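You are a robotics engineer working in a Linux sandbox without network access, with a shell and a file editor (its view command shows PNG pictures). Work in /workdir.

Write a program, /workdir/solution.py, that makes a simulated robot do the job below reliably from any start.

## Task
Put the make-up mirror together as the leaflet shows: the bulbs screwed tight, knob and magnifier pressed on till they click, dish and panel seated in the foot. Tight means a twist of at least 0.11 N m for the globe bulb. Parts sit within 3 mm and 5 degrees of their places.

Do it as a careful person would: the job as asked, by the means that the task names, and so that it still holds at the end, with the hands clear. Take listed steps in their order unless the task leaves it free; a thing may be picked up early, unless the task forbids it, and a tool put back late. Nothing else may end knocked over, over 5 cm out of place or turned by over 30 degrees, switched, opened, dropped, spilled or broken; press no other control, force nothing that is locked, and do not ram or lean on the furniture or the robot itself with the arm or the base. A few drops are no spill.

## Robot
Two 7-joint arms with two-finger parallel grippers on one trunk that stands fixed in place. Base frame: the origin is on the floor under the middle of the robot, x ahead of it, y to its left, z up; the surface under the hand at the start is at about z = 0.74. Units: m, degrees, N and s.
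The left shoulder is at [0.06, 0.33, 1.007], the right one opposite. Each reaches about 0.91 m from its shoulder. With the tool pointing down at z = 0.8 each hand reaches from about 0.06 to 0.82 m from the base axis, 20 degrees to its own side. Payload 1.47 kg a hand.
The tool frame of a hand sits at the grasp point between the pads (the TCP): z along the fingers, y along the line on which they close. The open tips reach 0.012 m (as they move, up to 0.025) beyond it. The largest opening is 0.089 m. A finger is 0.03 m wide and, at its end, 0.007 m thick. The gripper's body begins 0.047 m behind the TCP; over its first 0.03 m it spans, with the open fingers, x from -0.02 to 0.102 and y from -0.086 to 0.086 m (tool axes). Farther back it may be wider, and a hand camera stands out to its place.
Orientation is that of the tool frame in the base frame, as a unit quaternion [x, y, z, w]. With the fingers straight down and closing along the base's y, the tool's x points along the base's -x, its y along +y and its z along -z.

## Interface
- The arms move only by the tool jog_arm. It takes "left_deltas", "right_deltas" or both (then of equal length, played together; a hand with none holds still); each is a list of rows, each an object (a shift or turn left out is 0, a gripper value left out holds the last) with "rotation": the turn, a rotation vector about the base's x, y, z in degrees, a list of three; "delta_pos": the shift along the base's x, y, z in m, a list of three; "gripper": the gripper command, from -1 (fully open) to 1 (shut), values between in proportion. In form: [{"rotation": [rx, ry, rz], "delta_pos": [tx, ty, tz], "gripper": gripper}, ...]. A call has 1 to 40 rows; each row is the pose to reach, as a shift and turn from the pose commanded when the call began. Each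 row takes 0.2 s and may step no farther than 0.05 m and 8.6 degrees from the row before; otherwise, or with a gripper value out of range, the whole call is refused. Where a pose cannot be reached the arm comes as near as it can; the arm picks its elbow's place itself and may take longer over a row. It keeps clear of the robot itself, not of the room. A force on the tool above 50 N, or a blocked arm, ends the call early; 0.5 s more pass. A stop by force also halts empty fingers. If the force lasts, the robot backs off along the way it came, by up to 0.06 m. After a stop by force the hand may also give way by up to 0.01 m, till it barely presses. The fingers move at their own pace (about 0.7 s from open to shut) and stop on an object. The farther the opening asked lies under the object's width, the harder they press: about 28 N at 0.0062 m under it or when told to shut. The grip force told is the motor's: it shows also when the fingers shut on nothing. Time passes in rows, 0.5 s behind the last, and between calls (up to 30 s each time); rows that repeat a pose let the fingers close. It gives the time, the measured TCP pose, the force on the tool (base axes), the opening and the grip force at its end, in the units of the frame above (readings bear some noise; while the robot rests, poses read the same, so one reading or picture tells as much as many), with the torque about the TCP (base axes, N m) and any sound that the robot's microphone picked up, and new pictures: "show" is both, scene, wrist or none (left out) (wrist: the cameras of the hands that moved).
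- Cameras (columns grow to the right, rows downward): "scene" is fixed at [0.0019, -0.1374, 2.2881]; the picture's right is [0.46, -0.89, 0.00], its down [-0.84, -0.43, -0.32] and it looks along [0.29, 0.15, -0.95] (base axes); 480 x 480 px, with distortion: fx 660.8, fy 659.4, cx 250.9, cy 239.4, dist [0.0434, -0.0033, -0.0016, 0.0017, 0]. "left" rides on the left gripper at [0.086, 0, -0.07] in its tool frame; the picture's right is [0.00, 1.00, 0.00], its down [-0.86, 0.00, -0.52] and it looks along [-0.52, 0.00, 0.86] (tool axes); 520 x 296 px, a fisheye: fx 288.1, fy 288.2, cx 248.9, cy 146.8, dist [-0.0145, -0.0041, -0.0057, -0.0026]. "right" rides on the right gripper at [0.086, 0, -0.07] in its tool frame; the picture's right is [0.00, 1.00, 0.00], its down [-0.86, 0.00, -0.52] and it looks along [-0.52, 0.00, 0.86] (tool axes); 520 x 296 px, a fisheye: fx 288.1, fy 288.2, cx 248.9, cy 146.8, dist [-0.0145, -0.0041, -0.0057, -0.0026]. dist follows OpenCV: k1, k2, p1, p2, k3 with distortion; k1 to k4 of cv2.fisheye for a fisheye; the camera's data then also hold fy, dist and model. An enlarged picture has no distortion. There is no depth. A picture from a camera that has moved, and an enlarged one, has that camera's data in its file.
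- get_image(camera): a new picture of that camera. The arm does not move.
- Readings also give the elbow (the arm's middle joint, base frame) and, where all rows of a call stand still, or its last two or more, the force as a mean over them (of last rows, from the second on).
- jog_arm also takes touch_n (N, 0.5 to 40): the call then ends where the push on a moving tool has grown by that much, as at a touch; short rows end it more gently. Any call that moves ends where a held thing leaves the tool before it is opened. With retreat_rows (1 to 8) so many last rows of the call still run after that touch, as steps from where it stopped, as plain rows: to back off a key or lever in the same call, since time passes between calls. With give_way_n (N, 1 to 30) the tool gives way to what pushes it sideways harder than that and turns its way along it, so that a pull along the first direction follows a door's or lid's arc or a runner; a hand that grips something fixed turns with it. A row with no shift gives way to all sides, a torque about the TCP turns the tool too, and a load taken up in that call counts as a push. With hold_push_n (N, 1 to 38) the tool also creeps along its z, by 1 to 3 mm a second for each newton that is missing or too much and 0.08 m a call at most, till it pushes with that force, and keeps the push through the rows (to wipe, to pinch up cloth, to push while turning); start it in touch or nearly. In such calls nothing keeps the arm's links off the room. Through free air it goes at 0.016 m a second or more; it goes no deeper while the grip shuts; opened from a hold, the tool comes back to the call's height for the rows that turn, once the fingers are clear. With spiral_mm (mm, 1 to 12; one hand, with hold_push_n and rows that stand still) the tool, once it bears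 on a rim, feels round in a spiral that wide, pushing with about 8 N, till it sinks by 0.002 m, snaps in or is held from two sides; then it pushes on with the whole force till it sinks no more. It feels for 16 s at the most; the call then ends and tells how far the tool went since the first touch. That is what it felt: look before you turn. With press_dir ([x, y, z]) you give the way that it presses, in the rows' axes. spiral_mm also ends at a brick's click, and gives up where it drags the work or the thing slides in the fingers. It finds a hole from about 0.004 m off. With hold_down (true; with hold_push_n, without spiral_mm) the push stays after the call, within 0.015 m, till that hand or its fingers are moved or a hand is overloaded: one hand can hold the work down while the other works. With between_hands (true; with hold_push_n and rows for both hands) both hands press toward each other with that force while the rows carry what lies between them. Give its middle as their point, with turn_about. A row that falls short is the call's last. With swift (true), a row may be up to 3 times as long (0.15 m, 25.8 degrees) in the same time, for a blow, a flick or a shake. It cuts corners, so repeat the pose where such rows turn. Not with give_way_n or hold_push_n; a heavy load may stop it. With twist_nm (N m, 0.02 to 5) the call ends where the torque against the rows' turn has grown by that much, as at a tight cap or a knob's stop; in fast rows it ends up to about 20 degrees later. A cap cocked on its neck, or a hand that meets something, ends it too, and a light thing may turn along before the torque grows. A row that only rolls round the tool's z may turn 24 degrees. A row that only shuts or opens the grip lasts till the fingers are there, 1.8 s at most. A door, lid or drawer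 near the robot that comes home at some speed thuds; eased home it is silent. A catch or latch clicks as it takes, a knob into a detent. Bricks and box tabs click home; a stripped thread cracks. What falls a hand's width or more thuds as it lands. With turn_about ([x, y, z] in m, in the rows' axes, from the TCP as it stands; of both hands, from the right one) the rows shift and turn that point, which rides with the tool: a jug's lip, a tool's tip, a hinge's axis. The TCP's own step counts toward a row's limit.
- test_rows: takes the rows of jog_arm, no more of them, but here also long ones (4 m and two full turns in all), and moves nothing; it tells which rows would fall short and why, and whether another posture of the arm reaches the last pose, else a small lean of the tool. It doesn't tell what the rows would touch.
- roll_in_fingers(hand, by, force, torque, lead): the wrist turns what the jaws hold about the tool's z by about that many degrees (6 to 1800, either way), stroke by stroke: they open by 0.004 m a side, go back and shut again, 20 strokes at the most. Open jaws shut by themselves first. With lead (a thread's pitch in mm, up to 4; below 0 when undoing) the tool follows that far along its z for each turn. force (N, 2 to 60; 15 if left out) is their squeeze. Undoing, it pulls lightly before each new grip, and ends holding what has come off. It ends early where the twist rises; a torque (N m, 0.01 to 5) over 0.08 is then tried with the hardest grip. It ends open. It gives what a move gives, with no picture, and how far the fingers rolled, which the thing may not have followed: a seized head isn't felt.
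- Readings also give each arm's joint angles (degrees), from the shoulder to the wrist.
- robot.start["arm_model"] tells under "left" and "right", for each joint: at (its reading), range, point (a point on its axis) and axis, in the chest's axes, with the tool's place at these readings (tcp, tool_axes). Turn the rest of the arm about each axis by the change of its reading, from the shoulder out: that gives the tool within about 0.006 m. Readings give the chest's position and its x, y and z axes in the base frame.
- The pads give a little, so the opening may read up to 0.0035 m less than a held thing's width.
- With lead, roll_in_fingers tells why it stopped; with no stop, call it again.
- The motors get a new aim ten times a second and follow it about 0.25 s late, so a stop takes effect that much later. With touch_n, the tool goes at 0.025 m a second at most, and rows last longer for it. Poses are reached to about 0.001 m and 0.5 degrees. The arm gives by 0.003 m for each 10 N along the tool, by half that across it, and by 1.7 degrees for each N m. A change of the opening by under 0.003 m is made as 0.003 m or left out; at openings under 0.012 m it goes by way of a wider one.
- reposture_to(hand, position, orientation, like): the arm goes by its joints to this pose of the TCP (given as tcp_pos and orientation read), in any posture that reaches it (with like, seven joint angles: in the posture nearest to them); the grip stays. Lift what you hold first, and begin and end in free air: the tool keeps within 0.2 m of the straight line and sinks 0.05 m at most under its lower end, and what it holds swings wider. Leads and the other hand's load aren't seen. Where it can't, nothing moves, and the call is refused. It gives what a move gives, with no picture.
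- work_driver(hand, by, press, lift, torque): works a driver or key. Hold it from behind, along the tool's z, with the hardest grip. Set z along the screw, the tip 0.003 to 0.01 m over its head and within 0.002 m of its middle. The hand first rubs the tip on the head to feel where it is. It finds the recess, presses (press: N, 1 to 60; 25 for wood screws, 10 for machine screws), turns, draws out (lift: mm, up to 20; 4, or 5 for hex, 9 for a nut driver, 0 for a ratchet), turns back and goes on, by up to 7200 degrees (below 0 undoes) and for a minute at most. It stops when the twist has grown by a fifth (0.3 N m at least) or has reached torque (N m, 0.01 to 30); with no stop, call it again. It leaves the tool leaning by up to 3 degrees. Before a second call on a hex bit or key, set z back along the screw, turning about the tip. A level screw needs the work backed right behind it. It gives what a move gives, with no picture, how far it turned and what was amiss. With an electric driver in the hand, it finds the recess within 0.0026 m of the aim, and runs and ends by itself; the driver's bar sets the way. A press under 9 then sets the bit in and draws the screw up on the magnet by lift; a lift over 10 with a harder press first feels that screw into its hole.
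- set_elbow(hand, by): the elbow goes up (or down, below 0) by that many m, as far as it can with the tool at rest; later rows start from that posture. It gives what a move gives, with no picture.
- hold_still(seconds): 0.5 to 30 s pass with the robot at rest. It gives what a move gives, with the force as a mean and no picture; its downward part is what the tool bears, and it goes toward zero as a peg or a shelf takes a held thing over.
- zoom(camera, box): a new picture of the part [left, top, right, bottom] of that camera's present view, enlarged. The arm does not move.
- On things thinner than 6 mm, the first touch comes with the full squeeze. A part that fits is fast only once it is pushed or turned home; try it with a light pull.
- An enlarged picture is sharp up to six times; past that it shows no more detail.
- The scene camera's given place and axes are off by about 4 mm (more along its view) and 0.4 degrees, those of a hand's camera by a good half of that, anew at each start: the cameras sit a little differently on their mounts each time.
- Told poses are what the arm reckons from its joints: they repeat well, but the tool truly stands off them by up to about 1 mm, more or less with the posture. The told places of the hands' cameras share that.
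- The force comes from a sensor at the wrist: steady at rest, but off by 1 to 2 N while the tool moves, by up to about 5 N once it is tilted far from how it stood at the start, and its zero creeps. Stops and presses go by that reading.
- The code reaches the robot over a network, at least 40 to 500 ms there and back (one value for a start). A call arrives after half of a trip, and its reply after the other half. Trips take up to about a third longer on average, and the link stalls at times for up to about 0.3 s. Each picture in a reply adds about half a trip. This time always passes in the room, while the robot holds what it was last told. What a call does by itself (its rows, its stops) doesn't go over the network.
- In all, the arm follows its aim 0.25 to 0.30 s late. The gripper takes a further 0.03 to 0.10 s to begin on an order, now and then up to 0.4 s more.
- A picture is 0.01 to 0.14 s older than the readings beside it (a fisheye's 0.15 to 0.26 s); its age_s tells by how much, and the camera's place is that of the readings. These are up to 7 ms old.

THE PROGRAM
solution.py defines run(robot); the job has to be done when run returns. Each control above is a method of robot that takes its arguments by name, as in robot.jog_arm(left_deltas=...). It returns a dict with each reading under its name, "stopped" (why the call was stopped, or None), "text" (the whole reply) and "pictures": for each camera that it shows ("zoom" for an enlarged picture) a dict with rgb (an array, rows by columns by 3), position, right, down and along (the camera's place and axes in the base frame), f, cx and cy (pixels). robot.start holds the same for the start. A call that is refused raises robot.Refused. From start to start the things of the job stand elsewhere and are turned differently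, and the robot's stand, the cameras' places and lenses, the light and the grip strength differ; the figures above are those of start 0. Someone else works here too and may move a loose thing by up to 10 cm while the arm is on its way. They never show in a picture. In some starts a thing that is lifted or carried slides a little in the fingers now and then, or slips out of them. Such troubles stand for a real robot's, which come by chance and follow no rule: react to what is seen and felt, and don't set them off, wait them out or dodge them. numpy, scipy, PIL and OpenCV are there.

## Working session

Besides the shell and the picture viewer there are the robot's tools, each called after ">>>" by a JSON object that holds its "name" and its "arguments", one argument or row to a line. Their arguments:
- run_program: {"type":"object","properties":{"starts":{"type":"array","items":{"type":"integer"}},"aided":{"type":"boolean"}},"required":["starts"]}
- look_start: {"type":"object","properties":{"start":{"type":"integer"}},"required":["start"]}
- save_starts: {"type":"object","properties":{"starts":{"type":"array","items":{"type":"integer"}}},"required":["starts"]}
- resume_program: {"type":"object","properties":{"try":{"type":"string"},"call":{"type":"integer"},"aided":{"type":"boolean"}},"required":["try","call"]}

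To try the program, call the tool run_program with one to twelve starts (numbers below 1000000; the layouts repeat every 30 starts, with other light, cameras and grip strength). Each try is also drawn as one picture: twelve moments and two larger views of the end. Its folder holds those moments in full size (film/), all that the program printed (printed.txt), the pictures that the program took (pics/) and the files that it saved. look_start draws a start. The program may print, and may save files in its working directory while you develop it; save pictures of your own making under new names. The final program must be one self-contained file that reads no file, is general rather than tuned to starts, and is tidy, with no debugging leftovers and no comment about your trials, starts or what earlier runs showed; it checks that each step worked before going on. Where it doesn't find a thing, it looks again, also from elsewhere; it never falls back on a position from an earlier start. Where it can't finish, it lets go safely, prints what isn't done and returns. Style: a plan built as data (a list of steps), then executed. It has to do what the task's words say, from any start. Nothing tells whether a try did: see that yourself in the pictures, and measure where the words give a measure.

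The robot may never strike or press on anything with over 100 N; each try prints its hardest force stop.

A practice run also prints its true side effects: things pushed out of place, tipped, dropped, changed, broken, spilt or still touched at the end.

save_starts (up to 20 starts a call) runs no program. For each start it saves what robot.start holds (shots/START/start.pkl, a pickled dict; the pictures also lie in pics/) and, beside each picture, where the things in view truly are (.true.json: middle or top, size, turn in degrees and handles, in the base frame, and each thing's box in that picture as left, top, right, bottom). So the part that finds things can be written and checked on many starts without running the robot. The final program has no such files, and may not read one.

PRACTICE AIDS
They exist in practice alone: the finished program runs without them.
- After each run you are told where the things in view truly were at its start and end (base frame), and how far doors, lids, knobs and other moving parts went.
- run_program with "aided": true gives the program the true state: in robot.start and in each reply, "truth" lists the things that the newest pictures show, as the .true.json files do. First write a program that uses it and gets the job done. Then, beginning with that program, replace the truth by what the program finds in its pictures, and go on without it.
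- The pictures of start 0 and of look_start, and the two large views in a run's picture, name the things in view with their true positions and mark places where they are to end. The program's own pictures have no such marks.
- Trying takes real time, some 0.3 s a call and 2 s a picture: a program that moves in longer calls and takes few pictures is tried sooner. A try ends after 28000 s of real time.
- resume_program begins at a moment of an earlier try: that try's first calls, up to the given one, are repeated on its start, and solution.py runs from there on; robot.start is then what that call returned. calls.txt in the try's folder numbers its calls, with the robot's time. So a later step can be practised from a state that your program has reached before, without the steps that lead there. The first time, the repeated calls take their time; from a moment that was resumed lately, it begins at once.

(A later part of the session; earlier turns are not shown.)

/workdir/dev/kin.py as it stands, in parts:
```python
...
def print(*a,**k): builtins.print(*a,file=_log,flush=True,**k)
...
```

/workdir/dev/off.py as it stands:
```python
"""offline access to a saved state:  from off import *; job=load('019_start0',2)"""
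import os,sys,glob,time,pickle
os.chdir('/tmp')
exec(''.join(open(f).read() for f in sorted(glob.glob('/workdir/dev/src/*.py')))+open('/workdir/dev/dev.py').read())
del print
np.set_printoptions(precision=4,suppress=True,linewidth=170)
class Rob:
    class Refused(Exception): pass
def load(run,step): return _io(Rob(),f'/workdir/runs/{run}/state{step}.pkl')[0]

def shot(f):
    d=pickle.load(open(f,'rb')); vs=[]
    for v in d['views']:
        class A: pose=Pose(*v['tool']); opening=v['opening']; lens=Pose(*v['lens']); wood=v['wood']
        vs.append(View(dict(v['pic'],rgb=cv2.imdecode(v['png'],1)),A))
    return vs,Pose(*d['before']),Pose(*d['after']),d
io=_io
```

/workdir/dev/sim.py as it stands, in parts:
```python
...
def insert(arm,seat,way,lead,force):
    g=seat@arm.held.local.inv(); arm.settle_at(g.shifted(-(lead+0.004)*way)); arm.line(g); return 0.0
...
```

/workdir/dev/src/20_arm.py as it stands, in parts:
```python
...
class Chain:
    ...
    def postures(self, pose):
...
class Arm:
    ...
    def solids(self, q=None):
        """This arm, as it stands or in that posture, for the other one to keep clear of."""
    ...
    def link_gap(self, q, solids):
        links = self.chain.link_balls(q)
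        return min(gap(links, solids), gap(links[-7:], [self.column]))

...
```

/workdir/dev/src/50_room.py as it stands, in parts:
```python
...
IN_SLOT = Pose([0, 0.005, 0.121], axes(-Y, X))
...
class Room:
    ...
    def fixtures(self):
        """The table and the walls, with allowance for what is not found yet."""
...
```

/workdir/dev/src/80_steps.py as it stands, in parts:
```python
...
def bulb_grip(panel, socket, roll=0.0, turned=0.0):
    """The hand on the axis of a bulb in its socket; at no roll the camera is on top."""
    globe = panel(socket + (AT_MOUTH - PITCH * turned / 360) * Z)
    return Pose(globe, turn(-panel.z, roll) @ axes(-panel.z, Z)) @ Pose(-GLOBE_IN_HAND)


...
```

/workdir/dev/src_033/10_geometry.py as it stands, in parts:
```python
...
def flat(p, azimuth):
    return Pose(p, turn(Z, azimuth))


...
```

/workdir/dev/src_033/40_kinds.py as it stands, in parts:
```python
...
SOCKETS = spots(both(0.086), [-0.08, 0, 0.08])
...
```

```bash
cat /tmp/s0.txt /tmp/s1.txt | wc -l; cat /tmp/s0.txt /tmp/s1.txt | grep "|\|FAIL" | cut -c1-260
```

```text
102
1 ok 34s moves 561 stand [ 0.05 -0.05] foam 0.43,0.33,-75 work 0.42,0.05,-90 | 1x steady the mirror: there is no clear way for the right arm
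2 FAIL at 1 41s moves 2 stand [0.15 0.  ] foam 0.57,0.41,-104 work - | 10x stand the foot facing the robot: there is no free place to build the mirror
3 FAIL at 1 36s moves 2 stand [0.15 0.  ] foam 0.51,0.38,-91 work - | 10x stand the foot facing the robot: there is no free place to build the mirror
5 FAIL at 1 42s moves 2 stand [ 0.1  -0.05] foam 0.45,0.33,-94 work - | 10x stand the foot facing the robot: there is no free place to build the mirror
7 FAIL at 1 33s moves 2 stand [ 0.15 -0.05] foam 0.53,0.37,-113 work - | 10x stand the foot facing the robot: there is no free place to build the mirror
10 FAIL at 1 28s moves 2 stand [ 0.15 -0.1 ] foam 0.56,0.26,-81 work - | 10x stand the foot facing the robot: there is no free place to build the mirror
11 FAIL at 1 49s moves 2 stand [0. 0.] foam 0.37,0.43,-110 work - | 10x stand the foot facing the robot: there is no free place to build the mirror
12 FAIL at 1 39s moves 2 stand [0.1 0. ] foam 0.49,0.37,-82 work - | 10x stand the foot facing the robot: there is no free place to build the mirror
13 FAIL at 1 47s moves 2 stand [ 0.15 -0.1 ] foam 0.51,0.33,-85 work - | 10x stand the foot facing the robot: there is no free place to build the mirror
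20 FAIL at 1 26s moves 2 stand [0.15 0.  ] foam 0.54,0.35,-108 work - | 10x stand the foot facing the robot: there is no free place to build the mirror
25 FAIL at 1 52s moves 2 stand [0.1 0. ] foam 0.45,0.36,-67 work - | 10x stand the foot facing the robot: there is no free place to build the mirror
28 FAIL at 1 47s moves 2 stand [ 0.1 -0.1] foam 0.45,0.27,-73 work - | 10x stand the foot facing the robot: there is no free place to build the mirror
29 FAIL at 1 25s moves 2 stand [0.15 0.  ] foam 0.51,0.35,-95 work - | 10x stand the foot facing the robot: there is no free place to build the mirror
30 FAIL at 1 50s moves 2 stand [0. 0.] foam 0.44,0.42,-98 work - | 10x stand the foot facing the robot: there is no free place to build the mirror
32 FAIL at 1 38s moves 2 stand [0.15 0.  ] foam 0.57,0.43,-69 work - | 10x stand the foot facing the robot: there is no free place to build the mirror
33 FAIL at 1 28s moves 2 stand [0.15 0.  ] foam 0.56,0.38,-78 work - | 10x stand the foot facing the robot: there is no free place to build the mirror
35 FAIL at 1 61s moves 2 stand [0. 0.] foam 0.36,0.35,-92 work - | 10x stand the foot facing the robot: there is no free place to build the mirror
38 FAIL at 1 34s moves 2 stand [0. 0.] foam 0.45,0.35,-75 work - | 10x stand the foot facing the robot: there is no free place to build the mirror
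62 FAIL at 1 61s moves 2 stand [ 0.05 -0.05] foam 0.48,0.38,-89 work - | 10x stand the foot facing the robot: there is no free place to build the mirror
64 FAIL at 1 35s moves 2 stand [ 0.1 -0.1] foam 0.54,0.25,-68 work - | 10x stand the foot facing the robot: there is no free place to build the mirror
65 FAIL at 1 42s moves 2 stand [0. 0.] foam 0.45,0.40,-100 work - | 10x stand the foot facing the robot: there is no free place to build the mirror
70 FAIL at 1 45s moves 2 stand [0.1 0. ] foam 0.53,0.39,-103 work - | 10x stand the foot facing the robot: there is no free place to build the mirror
71 FAIL at 1 28s moves 2 stand [0.15 0.  ] foam 0.52,0.35,-89 work - | 10x stand the foot facing the robot: there is no free place to build the mirror
72 FAIL at 1 44s moves 2 stand [ 0.15 -0.1 ] foam 0.58,0.27,-87 work - | 10x stand the foot facing the robot: there is no free place to build the mirror
73 FAIL at 1 30s moves 2 stand [0.15 0.  ] foam 0.52,0.35,-74 work - | 10x stand the foot facing the robot: there is no free place to build the mirror
75 FAIL at 1 54s moves 2 stand [0.1 0. ] foam 0.55,0.41,-70 work - | 10x stand the foot facing the robot: there is no free place to build the mirror
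76 FAIL at 1 42s moves 2 stand [ 0.1  -0.05] foam 0.46,0.32,-87 work - | 10x stand the foot facing the robot: there is no free place to build the mirror
79 FAIL at 1 33s moves 2 stand [ 0.  -0.1] foam 0.36,0.26,-91 work - | 10x stand the foot facing the robot: there is no free place to build the mirror
81 FAIL at 1 36s moves 2 stand [0. 0.] foam 0.40,0.39,-92 work - | 10x stand the foot facing the robot: there is no free place to build the mirror
83 FAIL at 1 47s moves 2 stand [0.1 0. ] foam 0.49,0.37,-72 work - | 10x stand the foot facing the robot: there is no free place to build the mirror
85 FAIL at 1 61s moves 2 stand [0.1 0. ] foam 0.55,0.42,-102 work - | 10x stand the foot facing the robot: there is no free place to build the mirror
86 FAIL at 1 50s moves 2 stand [ 0.15 -0.05] foam 0.54,0.37,-69 work - | 10x stand the foot facing the robot: there is no free place to build the mirror
87 FAIL at 1 43s moves 2 stand [ 0.1  -0.05] foam 0.50,0.31,-88 work - | 10x stand the foot facing the robot: there is no free place to build the mirror
88 FAIL at 1 33s moves 2 stand [0.1 0. ] foam 0.52,0.36,-105 work - | 10x stand the foot facing the robot: there is no free place to build the mirror
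89 FAIL at 1 38s moves 2 stand [ 0.15 -0.05] foam 0.56,0.38,-77 work - | 10x stand the foot facing the robot: there is no free place to build the mirror
90 FAIL at 1 35s moves 2 stand [0.1 0. ] foam 0.53,0.36,-81 work - | 10x stand the foot facing the robot: there is no free place to build the mirror
91 FAIL at 1 45s moves 2 stand [0.1 0. ] foam 0.54,0.43,-100 work - | 10x stand the foot facing the robot: there is no free place to build the mirror
93 FAIL at 1 22s moves 2 stand [ 0.15 -0.1 ] foam 0.57,0.25,-68 work - | 10x stand the foot facing the robot: there is no free place to build the mirror
94 FAIL at 1 55s moves 2 stand [0. 0.] foam 0.39,0.37,-87 work - | 10x stand the foot facing the robot: there is no free place to build the mirror
96 FAIL at 1 38s moves 2 stand [ 0.15 -0.05] foam 0.56,0.36,-109 work - | 10x stand the foot facing the robot: there is no free place to build the mirror
97 FAIL at 1 41s moves 2 stand [ 0.   -0.05] foam 0.37,0.36,-111 work - | 10x stand the foot facing the robot: there is no free place to build the mirror
99 FAIL at 1 38s moves 2 stand [ 0.15 -0.05] foam 0.57,0.35,-100 work - | 10x stand the foot facing the robot: there is no free place to build the mirror
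100 FAIL at 1 42s moves 2 stand [ 0.15 -0.1 ] foam 0.61,0.30,-77 work - | 10x stand the foot facing the robot: there is no free place to build the mirror
105 ok 39s moves 598 stand [ 0.05 -0.05] foam 0.44,0.31,-72 work 0.42,0.05,-90 | 1x steady the mirror: there is no clear way for the right arm
108 FAIL at 12 27s moves 494 stand [ 0.  -0.1] foam 0.38,0.25,-91 work 0.42,0.00,-90 | 1x steady the mirror: there is no clear way for the right arm | 10x screw in bulb 6: the right hand fell short of a pose
109 FAIL at 1 30s moves 2 stand [ 0.1  -0.05] foam 0.51,0.31,-106 work - | 10x stand the foot facing the robot: there is no free place to build the mirror
110 FAIL at 1 54s moves 2 stand [ 0.1 -0.1] foam 0.48,0.32,-110 work - | 10x stand the foot facing the robot: there is no free place to build the mirror
111 FAIL at 12 29s moves 462 stand [0.05 0.  ] foam 0.48,0.35,-76 work 0.50,0.12,-80 | 10x screw in bulb 6: the right hand has no room
112 FAIL at 1 51s moves 2 stand [0. 0.] foam 0.36,0.39,-75 work - | 10x stand the foot facing the robot: there is no free place to build the mirror
115 FAIL at 1 38s moves 2 stand [ 0.1  -0.05] foam 0.45,0.31,-84 work - | 10x stand the foot facing the robot: there is no free place to build the mirror
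118 FAIL at 12 30s moves 488 stand [ 0.05 -0.1 ] foam 0.46,0.25,-82 work 0.42,0.00,-90 | 1x steady the mirror: there is no clear way for the right arm | 10x screw in bulb 6: the right hand fell short of a pose
```

```bash
cd /workdir/dev; pkill -f sim.py; cat > /tmp/t10.py <<'EOF'
import sys; sys.path.insert(0,'/workdir/dev')
from off import *
job=load('035_start25',5); arm=job.right; ch=arm.chain
fixed=job.room.fixtures()[:1]
for x,y,yaw in [(.55,.14,-90),(.5,.14,-70),(.45,.1,-90),(.62,.03,-90)]:
    P=flat([x,y,.775],yaw)@IN_SLOT
    for s in (0,3):
        print(x,y,yaw,'socket',s)
        for q in ch.postures(bulb_grip(P,SOCKETS[s],-30)):
            g=arm.link_gap(q,fixed+job.left.solids()[-2:])
            if g>0.005: print('   ',np.degrees(q).round(),f'{g:.3f}')
EOF
python3 /tmp/t10.py; for s in 12 17; do sed -n '/== step 12/,/== step 13/p' /workdir/runs/031_start$s/log.txt | grep -v "^  [a-z]" | tail -32 | cut -c1-130 | head -14; done
```

```text
0.55 0.14 -90 socket 0
    [  28.   84.   60.   86. -161.  108.   91.] 0.060
    [  37.   73.   45.   85. -143.  101.  101.] 0.060
    [  47.   66.   30.   84. -129.   93.  108.] 0.060
    [  58.   62.   15.   83. -118.   85.  112.] 0.060
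    [  68.   61.    0.   82. -107.   77.  115.] 0.060
    [ 79.  62. -15.  81. -97.  69. 116.] 0.060
    [ 88.  66. -30.  81. -86.  60. 117.] 0.060
    [ 98.  72. -45.  82. -73.  50. 115.] 0.060
    [106.  82. -60.  83. -55.  39. 109.] 0.060
0.55 0.14 -90 socket 3
    [  -1.   76.   60.  125. -167.  117.   97.] 0.060
    [  17.   56.   45.  123. -143.  107.  116.] 0.060
    [  32.   47.   30.  122. -131.   97.  125.] 0.060
    [  46.   43.   15.  121. -124.   89.  130.] 0.060
    [  61.   42.    0.  120. -118.   81.  134.] 0.060
    [  75.   43.  -15.  119. -112.   73.  137.] 0.060
    [  89.   48.  -30.  118. -107.   64.  140.] 0.060
    [102.  56. -45. 118. -99.  52. 143.] 0.060
    [114.  70. -60. 117. -89.  35. 144.] 0.060
0.5 0.14 -70 socket 0
    [  29.   60.   45.  114. -153.   98.  110.] 0.060
    [  43.   52.   30.  113. -141.   90.  120.] 0.060
    [  57.   47.   15.  111. -133.   83.  126.] 0.060
    [  71.   46.    0.  110. -127.   76.  131.] 0.060
    [  84.   48.  -15.  109. -121.   68.  136.] 0.060
    [  97.   52.  -30.  108. -114.   59.  140.] 0.060
    [ 110.   60.  -45.  107. -107.   47.  144.] 0.060
    [120.  73. -60. 106. -97.  33. 148.] 0.060
0.5 0.14 -70 socket 3
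    [-23.  83.  60. 137. 164.  95.  85.] 0.060
    [   3.   51.   45.  137. -167.   96.  117.] 0.060
    [  21.   41.   30.  136. -157.   91.  130.] 0.060
    [  38.   36.   15.  135. -150.   87.  138.] 0.060
    [  55.   35.    0.  135. -145.   82.  144.] 0.060
    [  71.   37.  -15.  134. -141.   76.  150.] 0.060
    [  87.   41.  -30.  132. -136.   69.  157.] 0.060
    [ 103.   51.  -45.  131. -131.   59.  166.] 0.060
    [124. 109. -60. 132.  45. -36.  47.] 0.012
0.45 0.1 -90 socket 0
    [  29.   79.   60.  105. -152.  123.   99.] 0.058
    [  41.   64.   45.  103. -131.  113.  111.] 0.041
    [  53.   57.   30.  102. -118.  102.  117.] 0.034
    [  66.   53.   15.  101. -109.   93.  120.] 0.031
    [  78.   51.    0.  100. -101.   84.  122.] 0.029
    [ 90.  53. -15. 100. -93.  75. 123.] 0.028
    [102.  57. -30. 100. -83.  66. 123.] 0.028
    [113.  64. -45. 101. -72.  54. 121.] 0.031
    [124.  77. -60. 103. -53.  41. 113.] 0.038
0.45 0.1 -90 socket 3
    [-14. 104.  60. 141. 154. 132.  69.] 0.033
    [   3.   74.   60.  141. -159.  133.  105.] 0.060
    [  25.   49.   45.  137. -127.  115.  129.] 0.060
    [  42.   40.   30.  136. -118.  104.  135.] 0.060
    [  57.   37.   15.  135. -112.   95.  138.] 0.060
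    [  73.   35.    0.  135. -107.   87.  141.] 0.060
    [  88.   37.  -15.  134. -103.   79.  142.] 0.060
    [103.  41. -30. 134. -98.  70. 144.] 0.060
    [118.  49. -45. 134. -91.  57. 145.] 0.060
    [133.  66. -60. 134. -80.  38. 143.] 0.060
    [156. 111. -60. 140.  30.  10.  66.] 0.045
0.62 0.03 -90 socket 0
    [   6.   80.   60.  104. -168.  105.   93.] 0.060
    [  19.   65.   45.  103. -149.   98.  107.] 0.060
    [  31.   57.   30.  102. -137.   90.  115.] 0.060
    [  44.   53.   15.  100. -128.   82.  121.] 0.060
    [  57.   52.    0.   99. -120.   75.  125.] 0.060
    [  69.   53.  -15.   98. -113.   66.  129.] 0.060
    [  81.   57.  -30.   98. -105.   57.  132.] 0.060
    [ 92.  65. -45.  97. -95.  46. 134.] 0.060
    [101.  76. -60.  97. -82.  32. 133.] 0.060
0.62 0.03 -90 socket 3
    [  -5.   53.   45.  132. -158.   99.  117.] 0.060
    [  12.   43.   30.  130. -147.   93.  128.] 0.060
    [  28.   39.   15.  129. -141.   86.  135.] 0.060
    [  44.   38.    0.  128. -135.   80.  140.] 0.060
    [  59.   40.  -15.  127. -131.   74.  146.] 0.060
    [  74.   44.  -30.  126. -126.   66.  151.] 0.060
    [  89.   53.  -45.  125. -121.   55.  158.] 0.060
    [ 103.   70.  -60.  123. -115.   38.  168.] 0.060
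   .868 1627s r jog [0.4917 0.0723 0.8151] w0.0328 F [0.3 0.0 1.2] Tz0.03 j7 161 {'twist_nm': 0.08}
   .869 1629s r jog [0.4917 0.0723 0.8150] w0.0403 F [-0.2 0.3 0.1] Tz0.04 j7 161 
   .870 1630s r jog [0.4918 0.0724 0.8148] w0.0403 F [0.1 -0.2 0.8] Tz0.04 j7 157 
   .871 1631s r jog [0.4928 0.0726 0.8147] w0.0403 F [0.1 -0.1 0.1] Tz0.03 j7 120 
   .872 1633s r jog [0.4929 0.0722 0.8150] w0.0325 F [-0.4 -0.7 1.6] Tz0.03 j7 120 
   .873 1637s r jog [0.4927 0.0727 0.8148] w0.0319 F [0.8 0.2 0.6] Tz0.01 j7 160 {'twist_nm': 0.08}
   .874 1638s r jog [0.4927 0.0727 0.8148] w0.0397 F [0.6 0.1 0.3] Tz0.04 j7 160 
   .875 1639s r jog [0.4930 0.0725 0.8141] w0.0397 F [-0.3 0.0 0.5] Tz0.04 j7 156 
   .876 1640s r jog [0.4928 0.0721 0.8146] w0.0397 F [-0.1 -0.1 0.2] Tz0.04 j7 120 
   .877 1642s r jog [0.4928 0.0722 0.8149] w0.0328 F [0.1 -0.4 0.9] Tz0.04 j7 120 
   .878 1646s r jog [0.4929 0.0726 0.8147] w0.0328 F [0.0 0.5 0.4] Tz0.03 j7 160 {'twist_nm': 0.08}
   .879 1647s r jog [0.4928 0.0725 0.8146] w0.0403 F [0.1 0.0 0.3] Tz0.03 j7 160 
   .880 1648s r jog [0.4929 0.0726 0.8145] w0.0403 F [-0.1 0.0 0.2] Tz0.04 j7 157 
   .881 1650s r jog [0.4927 0.0724 0.8146] w0.0403 F [0.1 0.2 0.7] Tz0.03 j7 120 
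   .786 1309s r jog [0.5197 0.0380 0.8160] w0.0324 F [-0.4 -0.5 0.7] Tz0.01 j7 119 
   .787 1314s r jog [0.5203 0.0377 0.8159] w0.0324 F [0.1 0.1 1.9] Tz0.01 j7 158 {'twist_nm': 0.08}
   .788 1315s r jog [0.5203 0.0376 0.8158] w0.0400 F [-0.5 -0.4 0.3] Tz0.02 j7 158 
   .789 1316s r jog [0.5203 0.0377 0.8159] w0.0400 F [-0.3 -0.4 0.2] Tz0.02 j7 157 
   .790 1317s r jog [0.5198 0.0377 0.8151] w0.0400 F [-0.4 -0.4 0.4] Tz0.01 j7 119 
   .791 1318s r jog [0.5200 0.0379 0.8157] w0.0328 F [-0.6 -0.8 1.0] Tz0.02 j7 119 
   .792 1322s r jog [0.5202 0.0378 0.8158] w0.0328 F [-0.4 -0.8 0.5] Tz-0.00 j7 158 {'twist_nm': 0.08}
   .793 1323s r jog [0.5202 0.0378 0.8158] w0.0403 F [-0.3 -0.6 0.4] Tz0.02 j7 158 
   .794 1324s r jog [0.5203 0.0377 0.8158] w0.0403 F [-0.4 -0.5 0.3] Tz0.03 j7 157 
   .795 1325s r jog [0.5208 0.0377 0.8149] w0.0403 F [-0.4 -0.5 -0.2] Tz0.02 j7 119 
   .796 1326s r jog [0.5207 0.0375 0.8153] w0.0324 F [-0.7 -1.2 1.2] Tz-0.01 j7 119 
   .797 1330s r jog [0.5206 0.0376 0.8151] w0.0324 F [-0.4 -0.9 0.6] Tz-0.02 j7 158 {'twist_nm': 0.08}
   .798 1331s r jog [0.5206 0.0377 0.8152] w0.0396 F [-0.2 -0.4 0.4] Tz0.01 j7 158 
   .799 1332s r jog [0.5206 0.0376 0.8151] w0.0396 F [-0.4 -0.4 0.3] Tz0.01 j7 157 
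```

```bash
cd /workdir/dev; ls; wc -l src/*.py; cat /tmp/bash_jobs.1000/774913d6db88/stdout | tail -30
```

```text
L.sh
base.py
build.sh
cal.py
cal2.py
cfg.py
dev.py
dims.py
dims2.py
ed.py
fake.py
go.sh
ik1.py
kin.py
last.sh
lay.py
leaf.png
lens.pkl
m.png
m1.py
m2.png
m2.py
m3.py
m4.py
m5.py
m6.py
meas.py
mont.py
off.py
ov.py
sheet.py
sheet0.png
sheet12.png
show.py
sim.py
src
src_030
src_031
src_033
t1.py
t10.py
t11.py
t12.py
t13.py
t14.py
t15.py
t16.py
t17.py
t18.py
t19.py
t2.py
t20.py
t21.py
t22.py
t23.py
t24.py
t25.py
t26.py
t27.py
t28.py
t3.py
t30.py
t31.py
t32.py
t33.py
t34.py
t35.py
t36.py
t4.py
t5.py
t6.py
t7.py
t8.py
t9.py
vis.py
x_close.py
x_collect.py
z.png
   237 src/10_geometry.py
   499 src/20_arm.py
   254 src/30_view.py
    94 src/40_kinds.py
   189 src/50_room.py
   180 src/60_looking.py
   221 src/70_handling.py
   470 src/80_steps.py
    94 src/90_plan.py
  2238 total
70 FAIL at 1 45s moves 2 stand [0.1 0. ] foam 0.53,0.39,-103 work - | 10x stand the foot facing the robot: there is no free place to build the mirror
71 FAIL at 1 28s moves 2 stand [0.15 0.  ] foam 0.52,0.35,-89 work - | 10x stand the foot facing the robot: there is no free place to build the mirror
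72 FAIL at 1 44s moves 2 stand [ 0.15 -0.1 ] foam 0.58,0.27,-87 work - | 10x stand the foot facing the robot: there is no free place to build the mirror
73 FAIL at 1 30s moves 2 stand [0.15 0.  ] foam 0.52,0.35,-74 work - | 10x stand the foot facing the robot: there is no free place to build the mirror
75 FAIL at 1 54s moves 2 stand [0.1 0. ] foam 0.55,0.41,-70 work - | 10x stand the foot facing the robot: there is no free place to build the mirror
76 FAIL at 1 42s moves 2 stand [ 0.1  -0.05] foam 0.46,0.32,-87 work - | 10x stand the foot facing the robot: there is no free place to build the mirror
79 FAIL at 1 33s moves 2 stand [ 0.  -0.1] foam 0.36,0.26,-91 work - | 10x stand the foot facing the robot: there is no free place to build the mirror
81 FAIL at 1 36s moves 2 stand [0. 0.] foam 0.40,0.39,-92 work - | 10x stand the foot facing the robot: there is no free place to build the mirror
83 FAIL at 1 47s moves 2 stand [0.1 0. ] foam 0.49,0.37,-72 work - | 10x stand the foot facing the robot: there is no free place to build the mirror
85 FAIL at 1 61s moves 2 stand [0.1 0. ] foam 0.55,0.42,-102 work - | 10x stand the foot facing the robot: there is no free place to build the mirror
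86 FAIL at 1 50s moves 2 stand [ 0.15 -0.05] foam 0.54,0.37,-69 work - | 10x stand the foot facing the robot: there is no free place to build the mirror
87 FAIL at 1 43s moves 2 stand [ 0.1  -0.05] foam 0.50,0.31,-88 work - | 10x stand the foot facing the robot: there is no free place to build the mirror
88 FAIL at 1 33s moves 2 stand [0.1 0. ] foam 0.52,0.36,-105 work - | 10x stand the foot facing the robot: there is no free place to build the mirror
89 FAIL at 1 38s moves 2 stand [ 0.15 -0.05] foam 0.56,0.38,-77 work - | 10x stand the foot facing the robot: there is no free place to build the mirror
90 FAIL at 1 35s moves 2 stand [0.1 0. ] foam 0.53,0.36,-81 work - | 10x stand the foot facing the robot: there is no free place to build the mirror
91 FAIL at 1 45s moves 2 stand [0.1 0. ] foam 0.54,0.43,-100 work - | 10x stand the foot facing the robot: there is no free place to build the mirror
93 FAIL at 1 22s moves 2 stand [ 0.15 -0.1 ] foam 0.57,0.25,-68 work - | 10x stand the foot facing the robot: there is no free place to build the mirror
94 FAIL at 1 55s moves 2 stand [0. 0.] foam 0.39,0.37,-87 work - | 10x stand the foot facing the robot: there is no free place to build the mirror
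96 FAIL at 1 38s moves 2 stand [ 0.15 -0.05] foam 0.56,0.36,-109 work - | 10x stand the foot facing the robot: there is no free place to build the mirror
97 FAIL at 1 41s moves 2 stand [ 0.   -0.05] foam 0.37,0.36,-111 work - | 10x stand the foot facing the robot: there is no free place to build the mirror
99 FAIL at 1 38s moves 2 stand [ 0.15 -0.05] foam 0.57,0.35,-100 work - | 10x stand the foot facing the robot: there is no free place to build the mirror
100 FAIL at 1 42s moves 2 stand [ 0.15 -0.1 ] foam 0.61,0.30,-77 work - | 10x stand the foot facing the robot: there is no free place to build the mirror
105 ok 39s moves 598 stand [ 0.05 -0.05] foam 0.44,0.31,-72 work 0.42,0.05,-90 | 1x steady the mirror: there is no clear way for the right arm
108 FAIL at 12 27s moves 494 stand [ 0.  -0.1] foam 0.38,0.25,-91 work 0.42,0.00,-90 | 1x steady the mirror: there is no clear way for the right arm | 10x screw in bulb 6: the right hand fell short of a pose
109 FAIL at 1 30s moves 2 stand [ 0.1  -0.05] foam 0.51,0.31,-106 work - | 10x stand the foot facing the robot: there is no free place to build the mirror
110 FAIL at 1 54s moves 2 stand [ 0.1 -0.1] foam 0.48,0.32,-110 work - | 10x stand the foot facing the robot: there is no free place to build the mirror
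111 FAIL at 12 29s moves 462 stand [0.05 0.  ] foam 0.48,0.35,-76 work 0.50,0.12,-80 | 10x screw in bulb 6: the right hand has no room
112 FAIL at 1 51s moves 2 stand [0. 0.] foam 0.36,0.39,-75 work - | 10x stand the foot facing the robot: there is no free place to build the mirror
115 FAIL at 1 38s moves 2 stand [ 0.1  -0.05] foam 0.45,0.31,-84 work - | 10x stand the foot facing the robot: there is no free place to build the mirror
118 FAIL at 12 30s moves 488 stand [ 0.05 -0.1 ] foam 0.46,0.25,-82 work 0.42,0.00,-90 | 1x steady the mirror: there is no clear way for the right arm | 10x screw in bulb 6: the right hand fell short of a pose
```

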